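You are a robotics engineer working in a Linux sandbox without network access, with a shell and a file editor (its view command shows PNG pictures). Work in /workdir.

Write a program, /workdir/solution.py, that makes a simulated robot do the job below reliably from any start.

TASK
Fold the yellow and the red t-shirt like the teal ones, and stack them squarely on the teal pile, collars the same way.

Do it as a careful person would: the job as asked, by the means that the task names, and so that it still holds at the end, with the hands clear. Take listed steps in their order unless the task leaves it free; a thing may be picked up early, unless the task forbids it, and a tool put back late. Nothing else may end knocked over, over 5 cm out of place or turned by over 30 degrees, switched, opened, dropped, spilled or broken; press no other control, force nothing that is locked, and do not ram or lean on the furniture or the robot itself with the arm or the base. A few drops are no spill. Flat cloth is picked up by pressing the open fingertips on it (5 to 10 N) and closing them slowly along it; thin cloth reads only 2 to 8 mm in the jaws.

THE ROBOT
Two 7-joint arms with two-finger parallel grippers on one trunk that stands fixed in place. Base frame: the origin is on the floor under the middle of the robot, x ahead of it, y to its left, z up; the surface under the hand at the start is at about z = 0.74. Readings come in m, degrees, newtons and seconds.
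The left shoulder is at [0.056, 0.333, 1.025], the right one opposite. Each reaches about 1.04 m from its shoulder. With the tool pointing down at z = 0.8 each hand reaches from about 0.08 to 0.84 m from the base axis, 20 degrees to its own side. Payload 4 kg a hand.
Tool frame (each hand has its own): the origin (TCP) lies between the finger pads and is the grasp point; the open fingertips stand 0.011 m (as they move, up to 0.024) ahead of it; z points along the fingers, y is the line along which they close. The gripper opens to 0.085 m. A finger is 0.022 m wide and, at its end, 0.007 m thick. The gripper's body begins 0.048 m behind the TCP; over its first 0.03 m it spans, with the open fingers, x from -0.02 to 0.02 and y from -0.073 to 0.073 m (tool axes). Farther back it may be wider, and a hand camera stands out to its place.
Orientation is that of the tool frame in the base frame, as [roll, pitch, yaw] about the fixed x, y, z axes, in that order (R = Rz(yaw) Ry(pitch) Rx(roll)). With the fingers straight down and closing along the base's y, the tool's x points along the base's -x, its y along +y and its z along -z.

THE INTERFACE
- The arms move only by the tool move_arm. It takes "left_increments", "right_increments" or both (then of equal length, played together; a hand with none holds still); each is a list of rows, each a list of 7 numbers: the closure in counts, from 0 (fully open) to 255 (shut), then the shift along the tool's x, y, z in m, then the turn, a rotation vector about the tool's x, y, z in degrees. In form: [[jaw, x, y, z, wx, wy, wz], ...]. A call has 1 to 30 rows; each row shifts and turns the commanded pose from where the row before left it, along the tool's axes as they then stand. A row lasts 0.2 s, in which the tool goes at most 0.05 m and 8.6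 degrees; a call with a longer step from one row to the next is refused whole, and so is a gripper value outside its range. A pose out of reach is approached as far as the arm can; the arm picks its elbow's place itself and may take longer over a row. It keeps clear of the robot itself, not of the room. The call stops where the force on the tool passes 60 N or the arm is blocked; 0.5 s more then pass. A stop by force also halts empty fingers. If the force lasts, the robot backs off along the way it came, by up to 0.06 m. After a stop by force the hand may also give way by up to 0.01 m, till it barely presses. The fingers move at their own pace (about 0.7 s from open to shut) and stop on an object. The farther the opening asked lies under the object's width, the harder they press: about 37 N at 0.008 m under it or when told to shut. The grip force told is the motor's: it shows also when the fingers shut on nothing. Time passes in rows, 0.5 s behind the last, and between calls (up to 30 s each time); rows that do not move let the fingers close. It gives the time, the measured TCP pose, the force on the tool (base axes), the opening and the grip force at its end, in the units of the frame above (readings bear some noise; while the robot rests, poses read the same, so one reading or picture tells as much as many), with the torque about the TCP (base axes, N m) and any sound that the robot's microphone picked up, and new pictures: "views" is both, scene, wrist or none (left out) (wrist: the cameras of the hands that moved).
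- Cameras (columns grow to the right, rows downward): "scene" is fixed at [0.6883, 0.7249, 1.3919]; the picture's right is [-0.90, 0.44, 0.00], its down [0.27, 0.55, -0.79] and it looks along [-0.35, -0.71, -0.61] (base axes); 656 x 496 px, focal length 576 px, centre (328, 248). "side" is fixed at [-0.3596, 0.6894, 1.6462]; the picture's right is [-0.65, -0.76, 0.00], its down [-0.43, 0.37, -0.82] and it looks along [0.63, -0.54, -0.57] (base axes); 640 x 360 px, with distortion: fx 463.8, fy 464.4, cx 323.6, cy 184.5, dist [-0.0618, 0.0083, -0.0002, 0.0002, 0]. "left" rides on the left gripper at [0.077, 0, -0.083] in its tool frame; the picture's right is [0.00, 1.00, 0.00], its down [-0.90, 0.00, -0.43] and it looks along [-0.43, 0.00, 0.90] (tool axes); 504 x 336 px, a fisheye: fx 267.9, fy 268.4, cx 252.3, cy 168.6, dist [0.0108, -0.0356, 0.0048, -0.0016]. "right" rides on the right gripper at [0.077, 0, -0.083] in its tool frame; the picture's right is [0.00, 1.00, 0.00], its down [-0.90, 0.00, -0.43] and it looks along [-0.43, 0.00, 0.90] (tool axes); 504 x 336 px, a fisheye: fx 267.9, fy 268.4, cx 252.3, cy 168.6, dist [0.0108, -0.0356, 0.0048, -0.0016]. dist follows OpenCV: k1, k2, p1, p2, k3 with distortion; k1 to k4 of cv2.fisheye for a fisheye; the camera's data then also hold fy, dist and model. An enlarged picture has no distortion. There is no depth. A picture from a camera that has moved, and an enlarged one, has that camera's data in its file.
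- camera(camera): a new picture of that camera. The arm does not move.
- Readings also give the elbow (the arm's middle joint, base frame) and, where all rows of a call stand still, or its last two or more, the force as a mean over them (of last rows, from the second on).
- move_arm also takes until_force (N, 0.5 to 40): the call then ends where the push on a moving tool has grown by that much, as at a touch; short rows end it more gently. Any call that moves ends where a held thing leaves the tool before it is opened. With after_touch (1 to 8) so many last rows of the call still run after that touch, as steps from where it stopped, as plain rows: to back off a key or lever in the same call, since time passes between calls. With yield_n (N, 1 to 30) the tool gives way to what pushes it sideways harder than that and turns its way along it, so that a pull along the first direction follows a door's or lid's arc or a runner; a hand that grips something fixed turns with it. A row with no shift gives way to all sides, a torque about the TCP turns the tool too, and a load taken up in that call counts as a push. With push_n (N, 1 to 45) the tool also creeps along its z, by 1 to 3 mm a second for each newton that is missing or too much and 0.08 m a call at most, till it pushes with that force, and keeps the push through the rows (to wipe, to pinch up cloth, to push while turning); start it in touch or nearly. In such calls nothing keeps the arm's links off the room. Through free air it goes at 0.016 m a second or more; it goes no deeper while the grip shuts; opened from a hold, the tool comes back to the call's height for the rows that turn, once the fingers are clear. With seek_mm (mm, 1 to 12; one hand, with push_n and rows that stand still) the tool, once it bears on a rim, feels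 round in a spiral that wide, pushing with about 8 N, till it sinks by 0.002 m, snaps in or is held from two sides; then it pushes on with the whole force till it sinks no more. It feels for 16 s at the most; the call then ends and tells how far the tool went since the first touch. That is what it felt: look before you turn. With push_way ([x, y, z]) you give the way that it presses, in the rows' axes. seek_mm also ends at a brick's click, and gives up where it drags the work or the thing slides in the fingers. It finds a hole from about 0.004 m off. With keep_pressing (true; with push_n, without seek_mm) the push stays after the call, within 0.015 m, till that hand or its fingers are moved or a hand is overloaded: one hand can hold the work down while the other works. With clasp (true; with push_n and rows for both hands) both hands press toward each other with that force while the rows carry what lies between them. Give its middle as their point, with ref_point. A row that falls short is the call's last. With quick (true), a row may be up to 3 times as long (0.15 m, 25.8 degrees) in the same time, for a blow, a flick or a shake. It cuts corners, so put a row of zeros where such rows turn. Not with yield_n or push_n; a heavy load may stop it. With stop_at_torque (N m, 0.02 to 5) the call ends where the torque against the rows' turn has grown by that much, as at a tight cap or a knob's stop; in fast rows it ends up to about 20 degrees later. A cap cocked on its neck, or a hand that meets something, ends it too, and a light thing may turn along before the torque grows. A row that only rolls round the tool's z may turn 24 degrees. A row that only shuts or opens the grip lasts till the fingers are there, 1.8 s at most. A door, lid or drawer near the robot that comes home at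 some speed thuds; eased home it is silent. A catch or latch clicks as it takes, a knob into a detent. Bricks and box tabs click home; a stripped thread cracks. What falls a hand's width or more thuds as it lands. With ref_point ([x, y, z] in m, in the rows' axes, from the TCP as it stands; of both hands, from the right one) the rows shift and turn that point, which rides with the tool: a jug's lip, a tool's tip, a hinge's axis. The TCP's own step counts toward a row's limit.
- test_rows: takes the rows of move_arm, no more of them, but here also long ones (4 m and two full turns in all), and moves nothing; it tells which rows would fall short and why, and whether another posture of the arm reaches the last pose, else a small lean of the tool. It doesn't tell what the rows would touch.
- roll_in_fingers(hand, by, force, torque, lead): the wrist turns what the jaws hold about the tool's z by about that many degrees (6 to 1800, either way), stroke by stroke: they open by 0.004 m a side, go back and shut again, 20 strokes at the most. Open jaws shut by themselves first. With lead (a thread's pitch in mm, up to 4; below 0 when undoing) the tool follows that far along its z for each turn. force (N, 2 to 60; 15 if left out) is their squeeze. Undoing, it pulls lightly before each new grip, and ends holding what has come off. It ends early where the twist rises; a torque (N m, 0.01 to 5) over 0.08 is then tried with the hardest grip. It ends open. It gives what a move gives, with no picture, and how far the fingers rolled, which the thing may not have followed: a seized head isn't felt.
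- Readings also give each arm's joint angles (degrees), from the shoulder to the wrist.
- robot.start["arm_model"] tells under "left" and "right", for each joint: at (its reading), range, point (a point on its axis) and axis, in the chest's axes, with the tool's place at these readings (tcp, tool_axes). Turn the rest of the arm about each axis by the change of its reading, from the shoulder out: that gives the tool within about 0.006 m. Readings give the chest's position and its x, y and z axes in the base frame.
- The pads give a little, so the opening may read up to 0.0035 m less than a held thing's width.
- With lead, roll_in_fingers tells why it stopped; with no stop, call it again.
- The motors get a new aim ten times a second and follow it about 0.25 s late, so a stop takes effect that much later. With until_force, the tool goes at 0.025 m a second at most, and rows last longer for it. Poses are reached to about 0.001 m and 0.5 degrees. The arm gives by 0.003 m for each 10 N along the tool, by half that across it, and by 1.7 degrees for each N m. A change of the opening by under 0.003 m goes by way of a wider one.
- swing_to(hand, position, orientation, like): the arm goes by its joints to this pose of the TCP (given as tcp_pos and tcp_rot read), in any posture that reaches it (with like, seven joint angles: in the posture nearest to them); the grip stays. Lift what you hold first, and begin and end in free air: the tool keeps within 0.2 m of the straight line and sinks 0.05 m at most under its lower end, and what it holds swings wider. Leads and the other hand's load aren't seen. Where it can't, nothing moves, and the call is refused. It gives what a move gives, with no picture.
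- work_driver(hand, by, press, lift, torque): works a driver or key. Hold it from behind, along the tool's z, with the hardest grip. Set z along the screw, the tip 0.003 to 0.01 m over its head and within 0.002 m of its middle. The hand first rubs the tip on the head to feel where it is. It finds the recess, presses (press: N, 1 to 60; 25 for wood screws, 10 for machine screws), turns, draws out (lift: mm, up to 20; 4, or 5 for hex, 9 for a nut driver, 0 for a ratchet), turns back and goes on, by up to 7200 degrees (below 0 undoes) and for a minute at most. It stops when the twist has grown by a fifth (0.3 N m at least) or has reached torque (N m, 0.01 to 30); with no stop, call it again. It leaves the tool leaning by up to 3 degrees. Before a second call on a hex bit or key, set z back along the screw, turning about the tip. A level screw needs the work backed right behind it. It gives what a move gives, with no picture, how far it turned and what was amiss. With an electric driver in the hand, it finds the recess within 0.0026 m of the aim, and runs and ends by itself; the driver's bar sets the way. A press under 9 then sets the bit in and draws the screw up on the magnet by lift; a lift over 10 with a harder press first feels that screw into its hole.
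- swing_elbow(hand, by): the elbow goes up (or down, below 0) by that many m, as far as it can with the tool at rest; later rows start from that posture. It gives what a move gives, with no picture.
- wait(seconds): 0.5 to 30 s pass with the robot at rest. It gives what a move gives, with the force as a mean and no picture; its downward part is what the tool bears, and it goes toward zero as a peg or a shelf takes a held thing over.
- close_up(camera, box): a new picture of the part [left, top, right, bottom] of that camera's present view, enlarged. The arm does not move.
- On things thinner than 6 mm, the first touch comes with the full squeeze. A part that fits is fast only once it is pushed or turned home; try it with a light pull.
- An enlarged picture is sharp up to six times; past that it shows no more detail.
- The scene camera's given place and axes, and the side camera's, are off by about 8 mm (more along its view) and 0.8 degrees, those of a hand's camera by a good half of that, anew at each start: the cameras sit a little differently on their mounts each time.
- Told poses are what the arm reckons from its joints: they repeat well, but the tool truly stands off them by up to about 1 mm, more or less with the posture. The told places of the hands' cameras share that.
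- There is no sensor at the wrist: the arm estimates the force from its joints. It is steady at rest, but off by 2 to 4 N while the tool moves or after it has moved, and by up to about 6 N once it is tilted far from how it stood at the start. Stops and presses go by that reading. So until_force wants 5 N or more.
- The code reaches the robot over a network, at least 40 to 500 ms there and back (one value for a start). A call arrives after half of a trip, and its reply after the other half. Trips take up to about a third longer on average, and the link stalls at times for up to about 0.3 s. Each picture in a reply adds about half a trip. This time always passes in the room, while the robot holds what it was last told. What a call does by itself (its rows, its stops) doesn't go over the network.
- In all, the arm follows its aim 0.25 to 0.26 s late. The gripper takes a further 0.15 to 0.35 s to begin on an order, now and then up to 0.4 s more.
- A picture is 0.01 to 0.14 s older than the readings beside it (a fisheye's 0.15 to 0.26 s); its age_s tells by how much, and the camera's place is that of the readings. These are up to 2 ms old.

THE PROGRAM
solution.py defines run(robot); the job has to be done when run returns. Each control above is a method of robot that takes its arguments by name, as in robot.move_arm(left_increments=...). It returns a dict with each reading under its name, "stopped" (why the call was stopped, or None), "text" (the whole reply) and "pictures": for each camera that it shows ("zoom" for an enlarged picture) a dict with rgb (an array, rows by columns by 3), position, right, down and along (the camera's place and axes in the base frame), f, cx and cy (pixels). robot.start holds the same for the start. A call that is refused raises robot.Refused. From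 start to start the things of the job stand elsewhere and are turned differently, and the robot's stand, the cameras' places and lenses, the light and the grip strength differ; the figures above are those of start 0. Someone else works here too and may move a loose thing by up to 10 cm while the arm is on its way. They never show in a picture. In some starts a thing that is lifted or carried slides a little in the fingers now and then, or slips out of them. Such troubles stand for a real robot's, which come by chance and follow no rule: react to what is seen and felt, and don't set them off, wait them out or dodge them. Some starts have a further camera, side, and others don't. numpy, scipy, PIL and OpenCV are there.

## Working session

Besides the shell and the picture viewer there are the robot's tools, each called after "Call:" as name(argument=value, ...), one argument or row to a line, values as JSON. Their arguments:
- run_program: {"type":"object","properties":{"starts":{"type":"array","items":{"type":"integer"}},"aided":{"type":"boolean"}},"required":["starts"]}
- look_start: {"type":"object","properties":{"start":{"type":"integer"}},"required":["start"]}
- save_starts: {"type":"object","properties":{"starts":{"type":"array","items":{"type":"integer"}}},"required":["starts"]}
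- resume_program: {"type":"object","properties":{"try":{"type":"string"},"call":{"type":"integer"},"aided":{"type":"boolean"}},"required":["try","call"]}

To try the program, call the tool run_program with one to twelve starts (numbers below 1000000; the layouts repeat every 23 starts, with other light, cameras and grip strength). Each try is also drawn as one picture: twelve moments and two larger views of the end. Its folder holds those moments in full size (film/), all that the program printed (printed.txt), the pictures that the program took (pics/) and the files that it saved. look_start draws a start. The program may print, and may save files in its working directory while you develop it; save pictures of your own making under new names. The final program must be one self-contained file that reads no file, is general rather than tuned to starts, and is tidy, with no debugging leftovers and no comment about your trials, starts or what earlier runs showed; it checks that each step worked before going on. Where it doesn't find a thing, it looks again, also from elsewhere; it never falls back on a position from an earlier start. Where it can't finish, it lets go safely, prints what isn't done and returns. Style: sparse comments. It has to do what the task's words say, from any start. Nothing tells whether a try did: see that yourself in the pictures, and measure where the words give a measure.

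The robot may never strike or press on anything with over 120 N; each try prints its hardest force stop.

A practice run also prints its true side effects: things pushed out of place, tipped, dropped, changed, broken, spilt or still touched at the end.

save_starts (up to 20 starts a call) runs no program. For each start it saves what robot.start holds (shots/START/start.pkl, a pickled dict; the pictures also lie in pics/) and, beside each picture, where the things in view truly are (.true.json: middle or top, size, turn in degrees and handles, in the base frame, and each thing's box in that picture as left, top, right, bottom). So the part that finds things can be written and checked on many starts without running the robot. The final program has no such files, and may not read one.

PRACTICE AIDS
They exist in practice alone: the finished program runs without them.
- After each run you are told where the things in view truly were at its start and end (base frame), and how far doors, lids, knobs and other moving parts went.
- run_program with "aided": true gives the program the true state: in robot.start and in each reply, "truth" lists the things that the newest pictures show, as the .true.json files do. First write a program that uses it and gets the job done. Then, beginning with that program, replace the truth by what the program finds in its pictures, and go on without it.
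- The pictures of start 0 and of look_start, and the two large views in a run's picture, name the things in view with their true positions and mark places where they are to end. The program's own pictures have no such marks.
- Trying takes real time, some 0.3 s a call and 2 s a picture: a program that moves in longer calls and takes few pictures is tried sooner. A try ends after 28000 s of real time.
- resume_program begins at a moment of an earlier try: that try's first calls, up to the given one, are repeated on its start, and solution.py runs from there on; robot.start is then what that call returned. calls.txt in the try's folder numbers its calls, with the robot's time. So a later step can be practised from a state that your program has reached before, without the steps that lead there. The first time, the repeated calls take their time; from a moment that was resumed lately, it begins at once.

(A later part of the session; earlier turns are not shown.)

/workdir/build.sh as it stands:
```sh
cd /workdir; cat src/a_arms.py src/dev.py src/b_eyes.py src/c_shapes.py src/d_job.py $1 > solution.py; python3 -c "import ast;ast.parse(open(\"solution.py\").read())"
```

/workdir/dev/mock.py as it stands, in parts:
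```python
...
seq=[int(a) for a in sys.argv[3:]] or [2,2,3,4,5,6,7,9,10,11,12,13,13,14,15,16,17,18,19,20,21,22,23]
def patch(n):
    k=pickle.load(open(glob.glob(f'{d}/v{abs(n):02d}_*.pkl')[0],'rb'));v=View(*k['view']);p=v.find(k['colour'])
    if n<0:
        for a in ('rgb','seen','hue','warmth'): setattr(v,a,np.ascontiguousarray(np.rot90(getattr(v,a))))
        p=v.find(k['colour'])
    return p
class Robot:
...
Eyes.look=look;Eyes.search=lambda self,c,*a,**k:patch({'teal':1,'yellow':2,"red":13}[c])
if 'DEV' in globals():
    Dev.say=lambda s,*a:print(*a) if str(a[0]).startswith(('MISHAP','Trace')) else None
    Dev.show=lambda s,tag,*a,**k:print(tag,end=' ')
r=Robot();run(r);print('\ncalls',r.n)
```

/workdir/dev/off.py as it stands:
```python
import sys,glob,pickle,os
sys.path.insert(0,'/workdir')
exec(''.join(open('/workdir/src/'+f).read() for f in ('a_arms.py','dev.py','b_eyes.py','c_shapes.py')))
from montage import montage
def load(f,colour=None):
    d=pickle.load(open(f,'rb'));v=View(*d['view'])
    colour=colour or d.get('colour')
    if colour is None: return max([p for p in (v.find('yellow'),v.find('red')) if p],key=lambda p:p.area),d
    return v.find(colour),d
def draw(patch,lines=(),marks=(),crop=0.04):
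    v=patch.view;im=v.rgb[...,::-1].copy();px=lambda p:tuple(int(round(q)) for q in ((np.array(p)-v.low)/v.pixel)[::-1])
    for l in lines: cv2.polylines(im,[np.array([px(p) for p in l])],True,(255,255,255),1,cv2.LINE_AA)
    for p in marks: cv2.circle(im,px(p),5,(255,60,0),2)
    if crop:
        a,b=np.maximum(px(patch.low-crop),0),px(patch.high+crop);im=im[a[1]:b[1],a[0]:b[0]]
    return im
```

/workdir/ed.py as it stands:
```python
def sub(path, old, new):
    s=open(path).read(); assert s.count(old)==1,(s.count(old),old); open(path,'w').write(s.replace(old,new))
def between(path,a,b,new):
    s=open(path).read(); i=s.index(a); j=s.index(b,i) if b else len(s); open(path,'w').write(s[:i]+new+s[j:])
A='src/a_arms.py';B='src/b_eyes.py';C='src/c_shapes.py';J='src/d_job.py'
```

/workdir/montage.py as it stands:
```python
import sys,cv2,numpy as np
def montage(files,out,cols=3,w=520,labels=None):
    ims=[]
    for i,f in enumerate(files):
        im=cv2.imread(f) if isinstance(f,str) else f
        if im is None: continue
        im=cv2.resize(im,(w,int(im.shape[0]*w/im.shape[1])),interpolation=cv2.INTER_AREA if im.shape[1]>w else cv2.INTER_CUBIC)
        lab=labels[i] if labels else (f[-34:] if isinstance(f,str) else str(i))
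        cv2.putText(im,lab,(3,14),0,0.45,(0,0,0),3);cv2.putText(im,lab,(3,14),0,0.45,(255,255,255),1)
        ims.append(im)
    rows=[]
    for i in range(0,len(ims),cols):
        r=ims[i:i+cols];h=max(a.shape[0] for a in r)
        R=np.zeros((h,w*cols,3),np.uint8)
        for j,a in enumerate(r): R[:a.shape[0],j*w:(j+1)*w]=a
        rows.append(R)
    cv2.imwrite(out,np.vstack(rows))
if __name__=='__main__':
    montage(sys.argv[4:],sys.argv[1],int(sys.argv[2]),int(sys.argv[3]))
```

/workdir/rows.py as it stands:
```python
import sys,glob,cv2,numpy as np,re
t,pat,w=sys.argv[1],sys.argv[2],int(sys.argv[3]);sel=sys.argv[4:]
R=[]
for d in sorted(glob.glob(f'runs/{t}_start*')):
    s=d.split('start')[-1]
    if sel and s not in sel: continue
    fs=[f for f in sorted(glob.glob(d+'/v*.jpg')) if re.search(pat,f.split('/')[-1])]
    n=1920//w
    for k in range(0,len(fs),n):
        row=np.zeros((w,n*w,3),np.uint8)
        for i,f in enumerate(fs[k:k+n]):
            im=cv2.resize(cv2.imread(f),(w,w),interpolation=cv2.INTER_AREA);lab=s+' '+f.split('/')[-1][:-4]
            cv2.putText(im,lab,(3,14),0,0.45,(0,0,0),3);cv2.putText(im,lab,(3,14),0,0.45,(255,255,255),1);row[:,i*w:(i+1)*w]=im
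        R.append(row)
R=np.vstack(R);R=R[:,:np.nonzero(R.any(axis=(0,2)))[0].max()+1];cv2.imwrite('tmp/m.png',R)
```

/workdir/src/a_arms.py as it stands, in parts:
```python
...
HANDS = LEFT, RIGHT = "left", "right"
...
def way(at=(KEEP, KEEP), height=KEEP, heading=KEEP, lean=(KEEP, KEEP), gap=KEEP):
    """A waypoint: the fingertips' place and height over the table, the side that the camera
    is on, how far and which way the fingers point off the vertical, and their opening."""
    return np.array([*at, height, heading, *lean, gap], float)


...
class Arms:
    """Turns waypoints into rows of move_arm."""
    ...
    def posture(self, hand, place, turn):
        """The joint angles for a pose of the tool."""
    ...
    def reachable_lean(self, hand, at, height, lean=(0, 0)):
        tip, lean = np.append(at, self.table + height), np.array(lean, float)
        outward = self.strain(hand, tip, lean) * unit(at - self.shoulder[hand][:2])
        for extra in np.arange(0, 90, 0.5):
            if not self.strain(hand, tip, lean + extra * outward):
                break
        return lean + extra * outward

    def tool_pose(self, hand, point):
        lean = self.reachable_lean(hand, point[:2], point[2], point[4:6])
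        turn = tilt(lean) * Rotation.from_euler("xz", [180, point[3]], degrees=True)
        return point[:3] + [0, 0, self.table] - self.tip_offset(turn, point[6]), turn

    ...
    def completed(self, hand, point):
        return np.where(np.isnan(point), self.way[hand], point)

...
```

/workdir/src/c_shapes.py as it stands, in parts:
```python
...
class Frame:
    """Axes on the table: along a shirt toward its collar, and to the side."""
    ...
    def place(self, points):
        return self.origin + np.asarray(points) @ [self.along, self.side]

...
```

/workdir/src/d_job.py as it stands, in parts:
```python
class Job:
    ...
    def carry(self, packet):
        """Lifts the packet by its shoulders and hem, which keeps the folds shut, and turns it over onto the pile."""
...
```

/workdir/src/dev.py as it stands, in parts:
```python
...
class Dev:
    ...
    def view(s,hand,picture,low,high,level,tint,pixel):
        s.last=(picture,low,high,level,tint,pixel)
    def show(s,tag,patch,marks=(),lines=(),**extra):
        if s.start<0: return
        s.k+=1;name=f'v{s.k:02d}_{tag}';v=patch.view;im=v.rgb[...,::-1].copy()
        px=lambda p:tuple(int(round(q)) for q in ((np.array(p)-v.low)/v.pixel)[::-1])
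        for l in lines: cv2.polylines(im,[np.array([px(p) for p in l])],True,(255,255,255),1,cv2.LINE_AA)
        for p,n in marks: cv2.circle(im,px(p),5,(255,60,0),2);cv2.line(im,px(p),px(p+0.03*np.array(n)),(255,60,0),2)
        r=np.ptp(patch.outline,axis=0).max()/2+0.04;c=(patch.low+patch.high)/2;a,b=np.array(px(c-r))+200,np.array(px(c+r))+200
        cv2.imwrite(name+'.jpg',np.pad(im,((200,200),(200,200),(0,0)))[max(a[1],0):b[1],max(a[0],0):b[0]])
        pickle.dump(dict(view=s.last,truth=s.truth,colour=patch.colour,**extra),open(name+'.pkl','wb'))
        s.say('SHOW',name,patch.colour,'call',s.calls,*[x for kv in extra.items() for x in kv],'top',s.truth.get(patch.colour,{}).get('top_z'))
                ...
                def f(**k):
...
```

```bash
cd /workdir && python3 - <<'EOF'
from ed import *
sub('src/dev.py',"s.last=(picture,low,high,level,tint,pixel)","s.last=[(picture,low,high,level,tint,pixel)]+(s.last or [])[:4]")
sub('src/dev.py',"dict(view=s.last,","dict(view=next(l for l in s.last if np.allclose(l[1],v.low)),")
sub('dev/mock.py',"def patch(n):\n","def patch(n):\n    if n==9:\n        p=patch(20);p.colour='yellow';return p\n")
sub('dev/mock.py',"r=Robot();","""if 'DEV' in globals():
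    rl=Arms.reachable_lean;mv=Arms.move
    def move(s,*steps,**k):
        for st in steps:
            for h in HANDS:
                if h in st:
                    g=s.completed(h,st[h]);e=rl(s,h,g[:2],g[2],g[4:6])-g[4:6]
                    if np.hypot(*e)>2 and os.environ.get('LEAN'): print('\\n  lean',h,g[:3],g[4:6].round(),e.round(),end='')
        mv(s,*steps,**k)
    Arms.move=move
r=Robot();""")
EOF
sh build.sh && LEAN=1 python3 dev/mock.py | head -60
```

```text
  lean left [0.508 0.082 0.42 ] [-14. -22.] [ 2. -1.]
  lean right [ 0.382 -0.366  0.42 ] [ 0. 26.] [ 3. -0.]pile lay 
  lean right [ 0.397 -0.003  0.46 ] [0. 0.] [4. 4.]
  lean right [0.707 0.001 0.04 ] [0. 0.] [3. 2.]
  lean right [0.742 0.001 0.008] [0. 0.] [8. 4.]
  lean right [0.742 0.001 0.008] [0. 0.] [8. 4.]
  lean left [0.777 0.176 0.02 ] [-0. -0.] [ 4. -1.]
  lean right [0.777 0.001 0.02 ] [0. 0.] [13.  6.]
  lean left [0.782 0.176 0.11 ] [-0. -0.] [ 8. -2.]
  lean right [0.782 0.001 0.11 ] [0. 0.] [15.  7.]lay 
  lean left [0.667 0.159 0.46 ] [ 1. -4.] [18. -5.]
  lean right [0.692 0.041 0.46 ] [-1.  4.] [28. 17.]
  lean left [0.619 0.384 0.46 ] [ 1. -4.] [10.  1.]
  lean right [ 0.74  -0.184  0.46 ] [-1.  4.] [27.  6.]
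  lean left [0.79  0.181 0.46 ] [ 1. -4.] [33. -7.]
  lean right [0.813 0.071 0.46 ] [-1.  4.] [43. 23.]side 
  lean left [0.62  0.231 0.4  ] [-0. -0.] [ 4. -1.]
  lean right [ 0.62  -0.054  0.4  ] [0. 0.] [10.  5.]
  lean left [0.62  0.378 0.4  ] [-0. -0.] [3. 0.]
  lean right [ 0.62  -0.202  0.4  ] [0. 0.] [4. 1.]
  lean left [0.73  0.227 0.4  ] [-0. -0.] [19. -3.]
  lean right [ 0.73 -0.05  0.4 ] [0. 0.] [24. 10.]
  lean left [0.285 0.227 0.02 ] [-0. -0.] [-2.  1.]fold 
  lean left [0.387 0.19  0.028] [24. -3.] [-6.  3.]
  lean left [0.377 0.192 0.12 ] [24. -3.] [-2.  1.]fold strip 
  lean right [0.663 0.08  0.002] [0. 0.] [3. 2.]
  lean right [0.663 0.08  0.12 ] [0. 0.] [5. 4.]turned 
  lean left [0.771 0.072 0.1  ] [ -3. -10.] [10. -4.]
  lean left [0.771 0.072 0.025] [ -3. -10.] [ 8. -3.]
  lean left [0.771 0.072 0.   ] [ -3. -10.] [ 8. -3.]
  lean left [0.771 0.072 0.   ] [ -3. -10.] [ 8. -3.]
  lean left [0.747 0.08  0.1  ] [ -3. -10.] [ 6. -2.]
  lean left [0.383 0.21  0.03 ] [ 15. -16.] [-4.  2.]
  lean left [0.383 0.21  0.03 ] [ 15. -16.] [-4.  2.]
  lean left [0.35  0.222 0.042] [ 15. -16.] [-9.  4.]
  lean left [0.341 0.225 0.12 ] [ 15. -16.] [-5.  2.]pile carry placed 
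  lean right [ 0.297 -0.339  0.07 ] [0. 0.] [-2.  0.]
  lean right [ 0.292 -0.311  0.035] [0. 0.] [-5. -1.]
  lean right [ 0.292 -0.311  0.07 ] [0. 0.] [-3. -0.]
  lean right [ 0.298 -0.367  0.035] [0. 0.] [-4.  1.]placed placed lay 
  lean right [ 0.397 -0.016  0.46 ] [0. 0.] [3. 3.]
  lean right [ 0.707 -0.012  0.04 ] [0. 0.] [2. 1.]
  lean right [ 0.742 -0.012  0.008] [0. 0.] [7. 3.]
  lean right [ 0.742 -0.012  0.008] [0. 0.] [7. 3.]
  lean left [0.777 0.189 0.02 ] [-0. -0.] [ 4. -1.]
  lean right [ 0.777 -0.012  0.02 ] [0. 0.] [12.  5.]
  lean left [0.782 0.189 0.11 ] [-0. -0.] [ 7. -1.]
  lean right [ 0.782 -0.012  0.11 ] [0. 0.] [15.  7.]lay 
  lean left [0.662 0.18  0.46 ] [ 0. -0.] [18. -5.]
  lean right [0.696 0.02  0.46 ] [-0.  0.] [28. 16.]
  lean left [0.619 0.384 0.46 ] [ 0. -0.] [11.  1.]
  lean right [ 0.74  -0.184  0.46 ] [-0.  0.] [28.  6.]
  lean left [0.786 0.202 0.46 ] [ 0. -0.] [34. -6.]
  lean right [0.818 0.05  0.46 ] [-0.  0.] [44. 22.]lay 
  lean left [0.761 0.208 0.1  ] [ 0. -0.] [ 3. -1.]
  lean right [ 0.786 -0.074  0.1  ] [-0.  0.] [12.  4.]
  lean right [ 0.786 -0.074  0.025] [-0.  0.] [10.  4.]
  lean right [ 0.786 -0.074  0.   ] [-0.  0.] [9. 3.]
  lean right [ 0.786 -0.074  0.   ] [-0.  0.] [9. 3.]
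```

Call:
run_program(
  starts=[23,24,25,26,30,31,33,41],
  aided=true,
)

```text
start 23: the program ran to its end; ended at 434 s after 139 calls; force stops 0; side effects: tee yellow is still touched; picture: runs/026_start23/film.png
truly, at the start (base frame, m): yellow t-shirt middle [0.498, 0.366, 0.766], its own corners (two of the hem, then the upper outer ends) [[0.517, 0.364, 0.741], [0.468, 0.41, 0.741], [0.437, 0.438, 0.745], [0.582, 0.314, 0.741]], the middle of its top edge [0.465, 0.476, 0.741], 24% lying open; red t-shirt middle [0.628, -0.416, 0.766], its own corners (two of the hem, then the upper outer ends) [[0.647, -0.416, 0.741], [0.597, -0.373, 0.741], [0.564, -0.345, 0.745], [0.714, -0.465, 0.741]], the middle of its top edge [0.591, -0.307, 0.741], 24% lying open; folded teal t-shirt middle [0.335, -0.385, 0.771], turned -89.0 degrees; folded teal t-shirt middle [0.345, -0.381, 0.75], turned -91.0 degrees
truly, at the end (base frame, m): yellow t-shirt middle [0.437, 0.122, 0.785], its own corners (two of the hem, then the upper outer ends) [[0.323, 0.104, 0.772], [0.397, 0.094, 0.937], [0.381, 0.066, 0.753], [0.405, 0.091, 0.748]], the middle of its top edge [0.34, 0.172, 0.742], 23% lying open; red t-shirt middle [0.628, -0.416, 0.766], its own corners (two of the hem, then the upper outer ends) [[0.647, -0.416, 0.741], [0.597, -0.373, 0.741], [0.564, -0.345, 0.745], [0.714, -0.465, 0.741]], the middle of its top edge [0.591, -0.307, 0.741], 24% lying open

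start 24: the program ran to its end; ended at 416 s after 140 calls; force stops 0; side effects: tee yellow is still touched; picture: runs/026_start24/film.png
truly, at the start (base frame, m): yellow t-shirt middle [0.526, 0.305, 0.766], its own corners (two of the hem, then the upper outer ends) [[0.541, 0.293, 0.741], [0.525, 0.358, 0.741], [0.515, 0.399, 0.745], [0.568, 0.215, 0.741]], the middle of its top edge [0.559, 0.415, 0.741], 24% lying open; red t-shirt middle [0.749, -0.368, 0.766], its own corners (two of the hem, then the upper outer ends) [[0.766, -0.359, 0.741], [0.7, -0.347, 0.741], [0.658, -0.34, 0.745], [0.848, -0.365, 0.741]], the middle of its top edge [0.661, -0.293, 0.741], 24% lying open; folded teal t-shirt middle [0.435, -0.385, 0.771], turned -89.0 degrees; folded teal t-shirt middle [0.445, -0.38, 0.75], turned -91.0 degrees
truly, at the end (base frame, m): yellow t-shirt middle [0.4, -0.177, 0.972], its own corners (two of the hem, then the upper outer ends) [[0.387, -0.124, 1.053], [0.376, -0.223, 1.043], [0.384, -0.257, 1.006], [0.381, -0.211, 0.995]], the middle of its top edge [0.368, -0.17, 1.033], 9% lying open; red t-shirt middle [0.749, -0.368, 0.766], its own corners (two of the hem, then the upper outer ends) [[0.766, -0.359, 0.741], [0.7, -0.347, 0.741], [0.658, -0.34, 0.745], [0.848, -0.365, 0.741]], the middle of its top edge [0.661, -0.293, 0.741], 24% lying open; folded teal t-shirt middle [0.435, -0.385, 0.771], turned -89.0 degrees; folded teal t-shirt middle [0.445, -0.38, 0.75], turned -91.0 degrees

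start 25: the program ran to its end; ended at 444 s after 138 calls; force stops 0; side effects: tee yellow is still touched; picture: runs/026_start25/film.png
truly, at the start (base frame, m): yellow t-shirt middle [0.634, 0.244, 0.766], its own corners (two of the hem, then the upper outer ends) [[0.653, 0.242, 0.741], [0.605, 0.288, 0.741], [0.574, 0.317, 0.745], [0.717, 0.19, 0.741]], the middle of its top edge [0.603, 0.354, 0.741], 24% lying open; red t-shirt middle [0.797, -0.461, 0.766], its own corners (two of the hem, then the upper outer ends) [[0.816, -0.467, 0.741], [0.778, -0.412, 0.741], [0.754, -0.377, 0.745], [0.868, -0.53, 0.741]], the middle of its top edge [0.79, -0.347, 0.741], 24% lying open; folded teal t-shirt middle [0.485, -0.484, 0.771], turned -89.0 degrees; folded teal t-shirt middle [0.495, -0.48, 0.75], turned -91.0 degrees
truly, at the end (base frame, m): yellow t-shirt middle [0.484, -0.133, 0.958], its own corners (two of the hem, then the upper outer ends) [[0.475, -0.094, 1.05], [0.445, -0.187, 1.036], [0.484, -0.094, 0.953], [0.508, -0.076, 1.004]], the middle of its top edge [0.444, -0.172, 1.036], 9% lying open; red t-shirt middle [0.797, -0.461, 0.766], its own corners (two of the hem, then the upper outer ends) [[0.816, -0.467, 0.741], [0.778, -0.412, 0.741], [0.754, -0.377, 0.745], [0.868, -0.53, 0.741]], the middle of its top edge [0.79, -0.347, 0.741], 24% lying open; folded teal t-shirt middle [0.485, -0.484, 0.771], turned -89.0 degrees; folded teal t-shirt middle [0.495, -0.48, 0.75], turned -91.0 degrees

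start 26: the program ran to its end; ended at 525 s after 176 calls; force stops 0; side effects: tee yellow is still touched; picture: runs/026_start26/film.png
truly, at the start (base frame, m): yellow t-shirt middle [0.482, 0.319, 0.766], its own corners (two of the hem, then the upper outer ends) [[0.497, 0.307, 0.741], [0.481, 0.372, 0.741], [0.471, 0.413, 0.745], [0.525, 0.229, 0.741]], the middle of its top edge [0.515, 0.429, 0.741], 24% lying open; red t-shirt middle [0.756, -0.397, 0.766], its own corners (two of the hem, then the upper outer ends) [[0.775, -0.398, 0.741], [0.725, -0.354, 0.741], [0.693, -0.326, 0.745], [0.841, -0.447, 0.741]], the middle of its top edge [0.72, -0.288, 0.741], 24% lying open; folded teal t-shirt middle [0.435, -0.385, 0.771], turned -89.0 degrees; folded teal t-shirt middle [0.445, -0.381, 0.75], turned -91.0 degrees
truly, at the end (base frame, m): yellow t-shirt middle [0.403, -0.17, 0.976], its own corners (two of the hem, then the upper outer ends) [[0.396, -0.122, 1.054], [0.368, -0.193, 1.056], [0.397, -0.251, 0.99], [0.373, -0.194, 0.972]], the middle of its top edge [0.357, -0.172, 1.046], 9% lying open; red t-shirt middle [0.756, -0.397, 0.766], its own corners (two of the hem, then the upper outer ends) [[0.775, -0.398, 0.741], [0.725, -0.354, 0.741], [0.693, -0.326, 0.745], [0.841, -0.447, 0.741]], the middle of its top edge [0.72, -0.288, 0.741], 24% lying open; folded teal t-shirt middle [0.435, -0.385, 0.771], turned -89.0 degrees; folded teal t-shirt middle [0.445, -0.381, 0.75], turned -91.0 degrees

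start 30: the program ran to its end; ended at 435 s after 141 calls; force stops 0; side effects: tee yellow is still touched; picture: runs/026_start30/film.png
truly, at the start (base frame, m): yellow t-shirt middle [0.394, 0.291, 0.766], its own corners (two of the hem, then the upper outer ends) [[0.413, 0.287, 0.741], [0.371, 0.339, 0.741], [0.344, 0.372, 0.745], [0.47, 0.228, 0.741]], the middle of its top edge [0.378, 0.405, 0.741], 24% lying open; red t-shirt middle [0.64, -0.368, 0.766], its own corners (two of the hem, then the upper outer ends) [[0.658, -0.362, 0.741], [0.595, -0.34, 0.741], [0.555, -0.327, 0.745], [0.738, -0.381, 0.741]], the middle of its top edge [0.565, -0.281, 0.741], 24% lying open; folded teal t-shirt middle [0.335, -0.385, 0.771], turned -89.0 degrees
truly, at the end (base frame, m): yellow t-shirt middle [0.412, 0.099, 0.844], its own corners (two of the hem, then the upper outer ends) [[0.326, 0.114, 0.772], [0.39, 0.103, 0.927], [0.402, 0.043, 0.902], [0.418, 0.08, 0.871]], the middle of its top edge [0.395, 0.097, 0.898], 12% lying open; red t-shirt middle [0.64, -0.368, 0.766], its own corners (two of the hem, then the upper outer ends) [[0.658, -0.362, 0.741], [0.595, -0.34, 0.741], [0.555, -0.327, 0.745], [0.738, -0.381, 0.741]], the middle of its top edge [0.565, -0.281, 0.741], 24% lying open

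start 31: the program ran to its end; ended at 436 s after 139 calls; force stops 0; side effects: tee yellow is still touched; picture: runs/026_start31/film.png
truly, at the start (base frame, m): yellow t-shirt middle [0.464, 0.407, 0.766], its own corners (two of the hem, then the upper outer ends) [[0.483, 0.406, 0.741], [0.432, 0.449, 0.741], [0.399, 0.475, 0.745], [0.551, 0.36, 0.741]], the middle of its top edge [0.424, 0.514, 0.741], 24% lying open; red t-shirt middle [0.694, -0.265, 0.766], its own corners (two of the hem, then the upper outer ends) [[0.713, -0.262, 0.741], [0.656, -0.227, 0.741], [0.619, -0.206, 0.745], [0.787, -0.298, 0.741]], the middle of its top edge [0.64, -0.163, 0.741], 24% lying open; folded teal t-shirt middle [0.385, -0.335, 0.771], turned -89.0 degrees; folded teal t-shirt middle [0.395, -0.33, 0.75], turned -91.0 degrees
truly, at the end (base frame, m): yellow t-shirt middle [0.433, 0.146, 0.79], its own corners (two of the hem, then the upper outer ends) [[0.356, 0.096, 0.777], [0.402, 0.11, 0.94], [0.428, 0.212, 0.746], [0.438, 0.247, 0.752]], the middle of its top edge [0.329, 0.181, 0.743], 23% lying open; red t-shirt middle [0.694, -0.265, 0.766], its own corners (two of the hem, then the upper outer ends) [[0.713, -0.262, 0.741], [0.656, -0.227, 0.741], [0.619, -0.206, 0.745], [0.787, -0.298, 0.741]], the middle of its top edge [0.64, -0.163, 0.741], 24% lying open

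start 33: the program ran to its end; ended at 480 s after 165 calls; force stops 0; side effects: tee yellow is still touched; picture: runs/026_start33/film.png
truly, at the start (base frame, m): yellow t-shirt middle [0.609, 0.334, 0.766], its own corners (two of the hem, then the upper outer ends) [[0.628, 0.33, 0.741], [0.586, 0.382, 0.741], [0.56, 0.415, 0.745], [0.685, 0.27, 0.741]], the middle of its top edge [0.593, 0.448, 0.741], 24% lying open; red t-shirt middle [0.746, -0.377, 0.766], its own corners (two of the hem, then the upper outer ends) [[0.765, -0.374, 0.741], [0.707, -0.342, 0.741], [0.669, -0.322, 0.745], [0.841, -0.406, 0.741]], the middle of its top edge [0.687, -0.278, 0.741], 24% lying open; folded teal t-shirt middle [0.435, -0.385, 0.771], turned -89.0 degrees; folded teal t-shirt middle [0.445, -0.381, 0.75], turned -91.0 degrees
truly, at the end (base frame, m): yellow t-shirt middle [0.395, -0.201, 0.949], its own corners (two of the hem, then the upper outer ends) [[0.387, -0.119, 1.036], [0.35, -0.205, 1.039], [0.392, -0.275, 0.953], [0.42, -0.207, 0.915]], the middle of its top edge [0.347, -0.254, 0.989], 13% lying open; red t-shirt middle [0.746, -0.377, 0.766], its own corners (two of the hem, then the upper outer ends) [[0.765, -0.374, 0.741], [0.707, -0.342, 0.741], [0.669, -0.322, 0.745], [0.841, -0.406, 0.741]], the middle of its top edge [0.687, -0.278, 0.741], 24% lying open; folded teal t-shirt middle [0.435, -0.385, 0.771], turned -89.0 degrees; folded teal t-shirt middle [0.445, -0.381, 0.75], turned -91.0 degrees

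start 41: the program ran to its end; ended at 519 s after 163 calls; force stops 0; side effects: none; picture: runs/026_start41/film.png
truly, at the start (base frame, m): yellow t-shirt middle [0.662, 0.359, 0.766], its own corners (two of the hem, then the upper outer ends) [[0.68, 0.357, 0.741], [0.631, 0.403, 0.741], [0.6, 0.431, 0.745], [0.746, 0.307, 0.741]], the middle of its top edge [0.628, 0.469, 0.741], 24% lying open; red t-shirt middle [0.806, -0.37, 0.766], its own corners (two of the hem, then the upper outer ends) [[0.824, -0.368, 0.741], [0.768, -0.332, 0.741], [0.733, -0.309, 0.745], [0.898, -0.406, 0.741]], the middle of its top edge [0.754, -0.267, 0.741], 24% lying open; folded teal t-shirt middle [0.485, -0.335, 0.771], turned -89.0 degrees; folded teal t-shirt middle [0.495, -0.331, 0.75], turned -91.0 degrees
truly, at the end (base frame, m): yellow t-shirt middle [0.546, 0.047, 0.744], its own corners (two of the hem, then the upper outer ends) [[0.379, 0.265, 0.752], [0.671, 0.275, 0.742], [0.784, -0.051, 0.75], [0.452, -0.064, 0.741]], the middle of its top edge [0.546, -0.147, 0.742], 90% lying open; red t-shirt middle [0.806, -0.37, 0.766], its own corners (two of the hem, then the upper outer ends) [[0.824, -0.368, 0.741], [0.768, -0.332, 0.741], [0.733, -0.309, 0.745], [0.898, -0.406, 0.741]], the middle of its top edge [0.754, -0.267, 0.741], 24% lying open; folded teal t-shirt middle [0.485, -0.335, 0.771], turned -89.0 degrees; folded teal t-shirt middle [0.495, -0.331, 0.75], turned -91.0 degrees
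```

```bash
cd /workdir; for s in 23 24 25 26 30 31 33; do echo == $s; awk '/_carry/{t=1} t' runs/026_start$s/log.txt | grep -v '^  File\|^    \|^Trace\|swing t\|^$\|run_path' | sed 's/real=[0-9]* //; s/t=[0-9.]* //' | cut -c1-330 | if [ $s = 24 -o $s = 31 ]; then cat; else grep -v '^  \['; fi; done; grep 'MISHAP\|misfit' runs/026_start41/log.txt | cut -c1-50| tr '\n' ' '; python3 rows.py 026 'turned|carry' 240 >/dev/null; python3 - <<'EOF'
import cv2,glob
from montage import montage
fs=sorted(glob.glob('runs/026_start*/v*turned.jpg'))+sorted(glob.glob('runs/026_start*/v*carry.jpg'))
montage(fs,'tmp/m.png',7,270,[f[14:] for f in fs])
EOF
```

```text
== 23
SHOW v10_carry yellow call 132 size [0.226, 0.186, 0.008] slant 40 edge [0.224, 0.225] top 0.775
pinch 6.0 6.0
MISHAP the arm fell short
== 24
SHOW v10_carry yellow call 132 size [0.219, 0.191, 0.01] slant 40 edge [0.211, 0.219] top 0.809
  [135] n1 l [0.367 0.253 0.866] e[0 0 0] w62.8 F[2 0 1] q[-12  32  12 124 -50  61 175] r [0.304 0.113 0.865] e[ 0  0 -1] w63.2 F[1 0 2] q[ 49  35 -28 101  40  44 149]
  [136] n12 l [0.394 0.245 0.769] e[-1 -1  3] w5.9 F[-1  1  9] q[-36  51 -23 120 -37  35 164] r [0.33  0.102 0.768] e[0 0 1] w4.3 F[-1  1  5] q[ 52  44 -18 106  51  30 140]
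pinch 5.9 4.3
  [137] n6 r [0.314 0.108 0.795] e[-1 -1 -1] w62.8 F[-1 -1  1] q[ 52  42 -22 105  48  34 142]
  [138] n11 r [0.342 0.098 0.77 ] e[0 0 4] w9.5 F[ 0 -1  8] q[ 50  44 -19 106  52  30 140]
pinch 9.5
  [139] n21 l [ 0.38  -0.133  1.053] e[ 62 168   1] w4.9 F[1 0 0] q[ 20  21 -26  96 -32  41  74] r [ 0.378 -0.256  1.058] e[ 49 204  -3] w9.2 F[ 2 -1  1] q[ -32   69 -131   97   50  117  175] right hand out of reach, approached as far as the arm can: row 15 (row 15: joint 6, 7 at its end (1 is at the shoulder); short by 0.034 m 
elbow -0.552 call 139
MISHAP the arm fell short
  [140] n14 l [ 0.402 -0.1    1.069] e[-132 -206  154] w4.9 F[ 1 -1  0] q[ 14  20 -26  95 -32  47  78] r [ 0.392 -0.229  1.068] e[-139 -214  152] w9.2 F[-3 -2 -1] q[ -28   67 -129   92   52  117  176] right hand out of reach, approached as far as the arm can: row 1 (row 1: joint 6, 7 at its end (1 is at the shoulder); short by 0
== 25
SHOW v10_carry yellow call 132 size [0.217, 0.199, 0.006] slant 40 edge [0.212, 0.217] top 0.776
pinch 7.7 6.4
elbow -0.514 call 137
MISHAP the arm fell short
== 26
SHOW v13_carry yellow call 168 size [0.221, 0.193, 0.008] slant 40 edge [0.221, 0.214] top 0.782
pinch 4.5 6.9
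pinch 7.5
elbow -0.556 call 175
MISHAP the arm fell short
== 30
SHOW v10_carry yellow call 132 size [0.227, 0.184, 0.012] slant 40 edge [0.226, 0.225] top 0.772
pinch 5.9 4.3
pinch 14.9
MISHAP the arm fell short
== 31
SHOW v10_carry yellow call 132 size [0.223, 0.191, 0.007] slant 40 edge [0.216, 0.222] top 0.781
  [135] n1 l [0.35  0.274 0.866] e[0 0 0] w63.2 F[0 0 0] q[  -1   34   34  126  -52   71 -175] r [0.289 0.133 0.866] e[0 0 0] w63.2 F[ 2  1 -1] q[ 52  37 -28  98  40  47 147]
  [136] n12 l [0.377 0.267 0.77 ] e[-1  0  3] w6.8 F[-3  1  8] q[  -3   50   28  123  -65   65 -164] r [0.314 0.122 0.769] e[-1  1  2] w6.5 F[0 2 5] q[ 54  45 -19 103  49  32 140]
pinch 6.8 6.5
  [137] n20 l [0.44  0.242 0.931] e[ 173  496 -125] w6.5 F[-1 -1 -1] q[  31   58   86  110  -68  117 -175] r [0.395 0.091 0.973] e[115 503 -90] w6.5 F[0 0 0] q[ 34  31 -35  87  32  60 171] left hand out of reach, approached as far as the arm can: row 5 (row 5: joint 6, 7 at its end (1 is at the shoulder); short by 0.045 m and 0.
MISHAP the arm fell short
  [138] n4 l [0.44  0.242 0.935] e[ -1   1 -33] w39.9 F[0 0 0] q[  31   58   87  110  -68  118 -175] left hand out of reach, approached as far as the arm can: row 4 (row 4: joint 6, 7 at its end (1 is at the shoulder); short by 0.033 m and 0.0 degrees)
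== 33
SHOW v12_carry yellow call 156 size [0.223, 0.201, 0.009] slant 40 edge [0.217, 0.215] top 0.777
pinch 6.8 5.2
pinch 5.6
elbow -0.565 call 163
MISHAP the arm fell short
MISHAP the cloth is not in the fingers MISHAP it does not come to lie flat 
```

View /workdir/tmp/m.png

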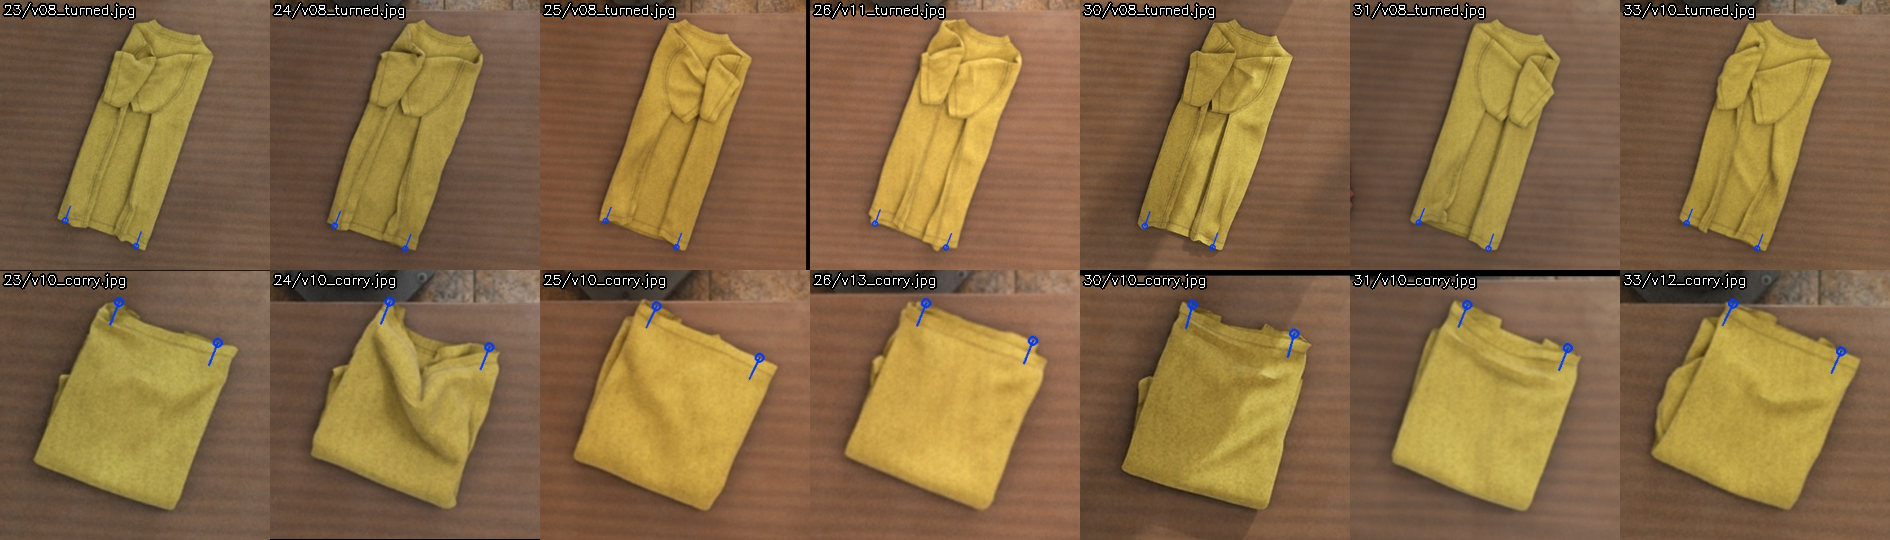

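```bash
cd /workdir; cat > tmp/k.py <<'EOF'
exec(open('dev/off.py').read())
class R: start=pickle.load(open('shots/7/start.pkl','rb'))
a=Arms(R);print(R.start['arm_model']['left']['range'])
def q(h,at,z,head,lean):
    l=a.reachable_lean(h,np.array(at),z,lean)
    return f"{a.posture(h,*a.tool_pose(h,way(at,z,head,lean,0))).round().astype(int)} x{np.hypot(*(l-lean)):.0f}"
for ang,x,y in ((160,.34,.18),(160,.45,.05),(180,.35,0),(180,.42,0),(180,.42,-.08),(200,.35,0),(200,.35,.05)):
  f=Frame((x,y),ang)
  for sl in (40,55):
    print(ang,x,y,sl,'L',q(LEFT,f.place((0,-.07)),0,ang-270,-11*f.along+sl*f.side),q(LEFT,f.place((-.15,-.07)),.3,ang-270,-11*f.along+sl*f.side),'R',q(RIGHT,f.place((0,.07)),0,ang-270,-11*f.along-10*f.side),q(RIGHT,f.place((-.15,.07)),.3,ang-270,-11*f.along-10*f.side))
for px,py in ((.335,-.385),(.385,-.335),(.485,-.485)):
  for fw in (0,-20):
    print(px,py,fw,'R',*[q(RIGHT,(px+u,py-.07),z,-90,np.array([fw,10.])) for u,z in ((-.12,.32),(.06,.06))],'L',*[q(LEFT,(px+u,py+.07),z,-90,np.array([0,-45.])) for u,z in ((-.12,.32),(.06,.06))])
EOF
python3 tmp/k.py; grep -v '^  \[' runs/026_start41/log.txt | grep 'MISHAP\|pinch\|span' | tr '\n' ';'; python3 rows.py 026 'lay|side|v0._fold' 190 41 26 33
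```

```text
[[-175.0, 175.0], [-126.0, 126.0], [-175.0, 175.0], [2.0, 145.0], [-175.0, 175.0], [-117.0, 117.0], [-175.0, 175.0]]
160 0.34 0.18 40 L [  -9   49   18  125  -64   57 -166] x0 [  1  26  16  85 -46  88 134] x0 R [ 53  45 -21 105  53  32 137] x0 [  32   26  -29   73   22   72 -171] x0
160 0.34 0.18 55 L [ -16   60   17  115  -59   72 -166] x0 [ -2  34  22  84 -57 101 143] x0 R [ 53  45 -21 105  53  32 137] x0 [  32   26  -29   73   22   72 -171] x0
160 0.45 0.05 40 L [  0  51   0 109 -64  47 167] x0 [  2  40  -7  59 -38  81 109] x0 R [ 29  42 -23 114  62  23 148] x0 [  12   27  -28   73   17   69 -150] x0
160 0.45 0.05 55 L [ -3  60   6 102 -68  67 174] x0 [  0  45   1  61 -55  89 120] x0 R [ 29  42 -23 114  62  23 148] x0 [  12   27  -28   73   17   69 -150] x0
180 0.35 0 40 L [  7  43 -11 139  58 -29  17] x8 [ -5  15 -16 101 -42  53 103] x0 R [ 24  37 -25 133 -82 -15 -49] x0 [   3   20  -37   84   11   65 -130] x0
180 0.35 0 55 L [  1  55  -1 139  71 -53  24] x7 [  0  19   2 107 -67  64 129] x0 R [ 24  37 -25 133 -82 -15 -49] x0 [   3   20  -37   84   11   65 -130] x0
180 0.42 0 40 L [  4  47  -7 133  63 -37  18] x0 [ -1  23 -11  88 -40  57 101] x0 R [ 18  39 -24 123  68  14 169] x0 [   9   27  -28   72   10   69 -124] x0
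180 0.42 0 55 L [ -1  58   1 130  75 -59  21] x0 [  0  27   2  94 -65  66 124] x0 R [ 18  39 -24 123  68  14 169] x0 [   9   27  -28   72   10   69 -124] x0
180 0.42 -0.08 40 L [ 10  49 -17 128  45 -29  25] x0 [ -1  27 -26  85 -29  49  85] x0 R [  7  37 -21 130  84   8 164] x0 [  -1   23  -27   78    6   67 -114] x0
180 0.42 -0.08 55 L [  7  58  -8 129  60 -53  23] x0 [  0  28 -14  93 -61  52 116] x0 R [  7  37 -21 130  84   8 164] x0 [  -1   23  -27   78    6   67 -114] x0
200 0.35 0 40 L [ 18  37 -25 139 -25 -12  59] x22 [-60   3 -69 117 -43  39  90] x0 R [  17   38  -25  128   68    9 -172] x0 [  13   26  -29   74    7   69 -109] x0
200 0.35 0 55 L [ 13  39 -21 139  25 -13  17] x34 [ 14   5  20 127 -78  51 130] x0 R [  17   38  -25  128   68    9 -172] x0 [  13   26  -29   74    7   69 -109] x0
200 0.35 0.05 40 L [ 10  36 -20 139  31  -5  13] x26 [ 48   1  52 117 -50  49 103] x0 R [  25   40  -24  122   55   12 -165] x0 [  21   29  -26   68    8   71 -114] x0
200 0.35 0.05 55 L [  7  38 -13 139  78 -16 -24] x36 [ 27   8  47 126 -74  63 134] x0 R [  25   40  -24  122   55   12 -165] x0 [  21   29  -26   68    8   71 -114] x0
0.335 -0.385 0 R [-97 -14 -36 109 -13  91 -27] x0 [ -8  32  28 117 -33  45 -31] x0 L [ 46  23 -33  90   0  26  18] x0 [ 40  53 -19  88 -69  15 107] x0
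0.335 -0.385 -20 R [ 39  10  84 101  -3  99 -44] x0 [ -7  42  22  98 -16  66 -53] x0 L [ 46  23 -33  90   0  26  18] x0 [ 40  53 -19  88 -69  15 107] x0
0.385 -0.335 0 R [-77 -12 -35 108 -14  89 -46] x0 [ -2  33  23 112 -31  45 -44] x0 L [ 33  21 -37  95 -13  27  35] x0 [ 32  53 -19  88 -64  20 108] x0
0.385 -0.335 -20 R [ 33  10  64  98  -7 100 -57] x0 [ -3  45  18  91 -16  70 -62] x0 L [ 33  21 -37  95 -13  27  35] x0 [ 32  53 -19  88 -64  20 108] x0
0.485 -0.485 0 R [-12  17  41  84 -17  92 -36] x0 [-19  48  20  80 -26  63 -43] x0 L [ 51  44 -20  53 -10  45  34] x0 [ 43  76 -15  31 -24  44  61] x0
0.485 -0.485 -20 R [-18  28  27  68  -6 107 -46] x0 [-19  62  17  51 -14  92 -58] x0 L [ 51  44 -20  53 -10  45  34] x0 [ 43  76 -15  31 -24  44  61] x0
pinch 3.9 4.5;span 0.265;pinch 3.6 3.1;span 0.302;MISHAP the cloth is not in the fingers;pinch 2.8 2.8;span 0.431;pinch 3.1 4.8;span 0.186;pinch 3.1 1.1;pinch 2.5;span 0.303;pinch 3.1 3.1;span 0.292;pinch 3.6 3.6;span 0.301;pinch 3.9 3.6;span 0.386;pinch 3.1 4.5;span 0.378;MISHAP it does not come to lie flat;
```

View /workdir/tmp/m.png

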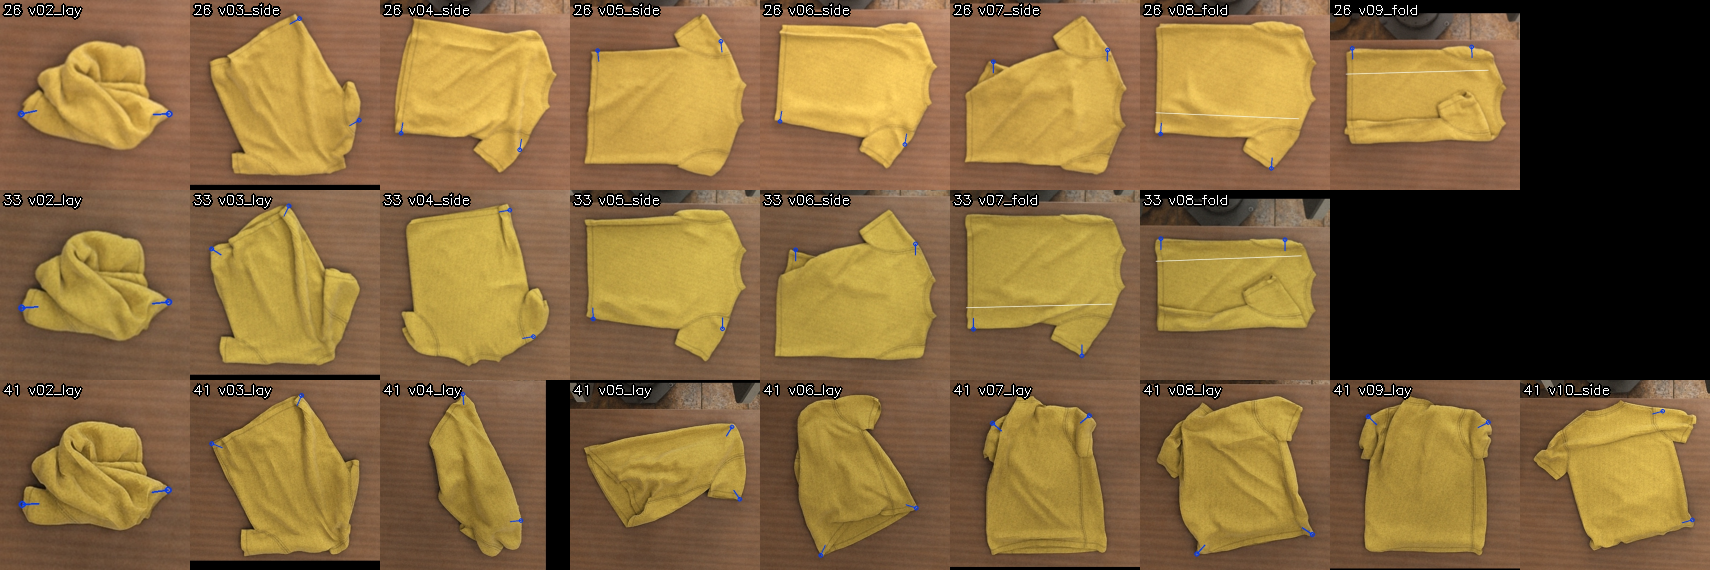

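```bash
cd /workdir && python3 - <<'EOF'
exec(open('tmp/k.py').read().split('for ang')[0])
for ang,x,y in ((180,.5,0),(180,.55,0),(180,.55,.08),(170,.52,0),(160,.52,0),(180,.52,-.15),(200,.55,0.05)):
  f=Frame((x,y),ang)
  for sl in (36,50):
    print(ang,x,y,sl,'L',q(LEFT,f.place((0,-.07)),0,ang-270,-11*f.along+sl*f.side),q(LEFT,f.place((-.15,-.07)),.3,ang-270,-11*f.along+sl*f.side),'R',q(RIGHT,f.place((0,.07)),0,ang-90,-11*f.along-10*f.side))
for px,py in ((.335,-.385),(.385,-.335),(.485,-.335),(.435,-.385),(.485,-.485),(.385,-.485)):
    print(px,py,'R',*[q(RIGHT,(px+u,py-.07),z,90,np.array([-20,10.])) for u,z in ((-.12,.32),(.06,.06))],'L',*[q(LEFT,(px+u,py+.07),z,-90,np.array([-10,-40.])) for u,z in ((-.12,.32),(.06,.06),(.11,.13))])
import json
print(sorted({(i,*[round(x,3) for t in json.load(open(f)) if 'teal' in t['name'] and t['centre'][2]>.76 for x in t['centre'][:2]]) for i in range(23) for f in glob.glob(f'shots/{i}/pics/*scene.true.json')}))
EOF
```

```text
[[-175.0, 175.0], [-126.0, 126.0], [-175.0, 175.0], [2.0, 145.0], [-175.0, 175.0], [-117.0, 117.0], [-175.0, 175.0]]
180 0.5 0 36 L [  3  47  -9 118  85 -27  -8] x0 [  1  34 -11  68 -31  63  91] x0 R [ 14  43 -22 110  39  18  25] x0
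180 0.5 0 50 L [  1  55  -1 117  83 -49   2] x0 [  0  35  -2  75 -54  67 110] x0 R [ 14  43 -22 110  39  18  25] x0
180 0.55 0 36 L [  3  49  -9 108 -79  27 156] x0 [  3  41  -9  55 -29  69  88] x0 R [ 13  46 -21 101  29  23  39] x0
180 0.55 0 50 L [  0  56  -1 107 -89  48 171] x0 [  0  42  -1  62 -52  70 105] x0 R [ 13  46 -21 101  29  23  39] x0
180 0.55 0.08 36 L [  0  49   2 109 -77  38 161] x0 [  0  40   2  56 -38  76  99] x0 R [ 22  50 -20  92  28  28  33] x0
180 0.55 0.08 50 L [ -3  57   8 106 -83  59 171] x0 [ -2  43  10  61 -59  81 112] x0 R [ 22  50 -20  92  28  28  33] x0
170 0.52 0 36 L [  2  50  -8 105 -66  33 152] x0 [  4  44 -11  49 -28  76  93] x0 R [ 16  44 -22 109  46  20   8] x0
170 0.52 0 50 L [  0  57  -1 102 -76  53 166] x0 [  1  47  -4  54 -49  78 106] x0 R [ 16  44 -22 109  46  20   8] x0
160 0.52 0 36 L [  2  53  -8  95 -51  42 145] x0 [  7  54 -13  30 -26  89  94] x0 R [ 19  43 -22 110  53  22 -12] x0
160 0.52 0 50 L [  0  61  -1  90 -63  59 157] x0 [  4  57  -7  32 -45  91 102] x0 R [ 19  43 -22 110  53  22 -12] x0
180 0.52 -0.15 36 L [ 16  52 -19 104  88 -12 -25] x0 [ 13  43 -20  52 -16  61  70] x0 R [  2  40  -9 115 -11  13  92] x0
180 0.52 -0.15 50 L [  9  58 -18 107  70 -31   0] x0 [  6  43 -21  64 -37  52  89] x0 R [  2  40  -9 115 -11  13  92] x0
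200 0.55 0.05 36 L [  3  46  -8 125  50 -27  11] x0 [  0  26  -1  80 -36  54  86] x0 R [ 16  51 -19  88  13  31  73] x0
200 0.55 0.05 50 L [  0  54   0 128  57 -52  14] x0 [  0  28  10  89 -64  58 112] x0 R [ 16  51 -19  88  13  31  73] x0
0.335 -0.385 R [ 39  10  84 101  -3  99 136] x0 [ -7  42  22  98 -16  66 127] x0 L [ 46  28 -28  80 -15  42  30] x0 [ 39  57 -18  75 -38  32  74] x0 [ 37  55 -18  63 -29  45  63] x0
0.385 -0.335 R [ 33  10  64  98  -7 100 123] x0 [ -3  45  18  91 -16  70 118] x0 L [ 36  26 -31  84 -21  44  41] x0 [ 32  57 -18  75 -38  37  79] x0 [ 30  56 -18  61 -30  50  68] x0
0.485 -0.335 R [  5  20  31  82 -10 103 116] x0 [ -5  55  15  66 -17  83 112] x0 L [ 33  33 -24  70 -23  55  48] x0 [ 30  67 -16  50 -30  52  72] x0 [ 30  70 -16  27 -25  70  63] x0
0.435 -0.385 R [  5  17  42  87  -7 102 128] x0 [ -8  51  19  76 -16  78 120] x0 L [ 42  34 -24  68 -20  51  40] x0 [ 35  65 -17  53 -30  47  68] x0 [ 35  68 -16  34 -25  63  60] x0
0.485 -0.485 R [-18  28  27  68  -6 107 134] x0 [-19  62  17  51 -14  92 122] x0 L [ 52  53 -17  30 -16  68  33] x0 [ 41  78 -15  28 -32  48  66] x10 [ 39  76 -15  27 -37  46  71] x19
0.385 -0.485 R [-13  19  39  85  -2 101 143] x0 [-19  50  19  77 -12  77 130] x0 L [ 56  43 -20  51 -13  54  28] x0 [ 46  72 -16  38 -25  49  55] x0 [ 44  71 -16  27 -24  57  53] x4Traceback (most recent call last):
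  File "<stdin>", line 9, in <module>
TypeError: string indices must be integers, not 'str'
```

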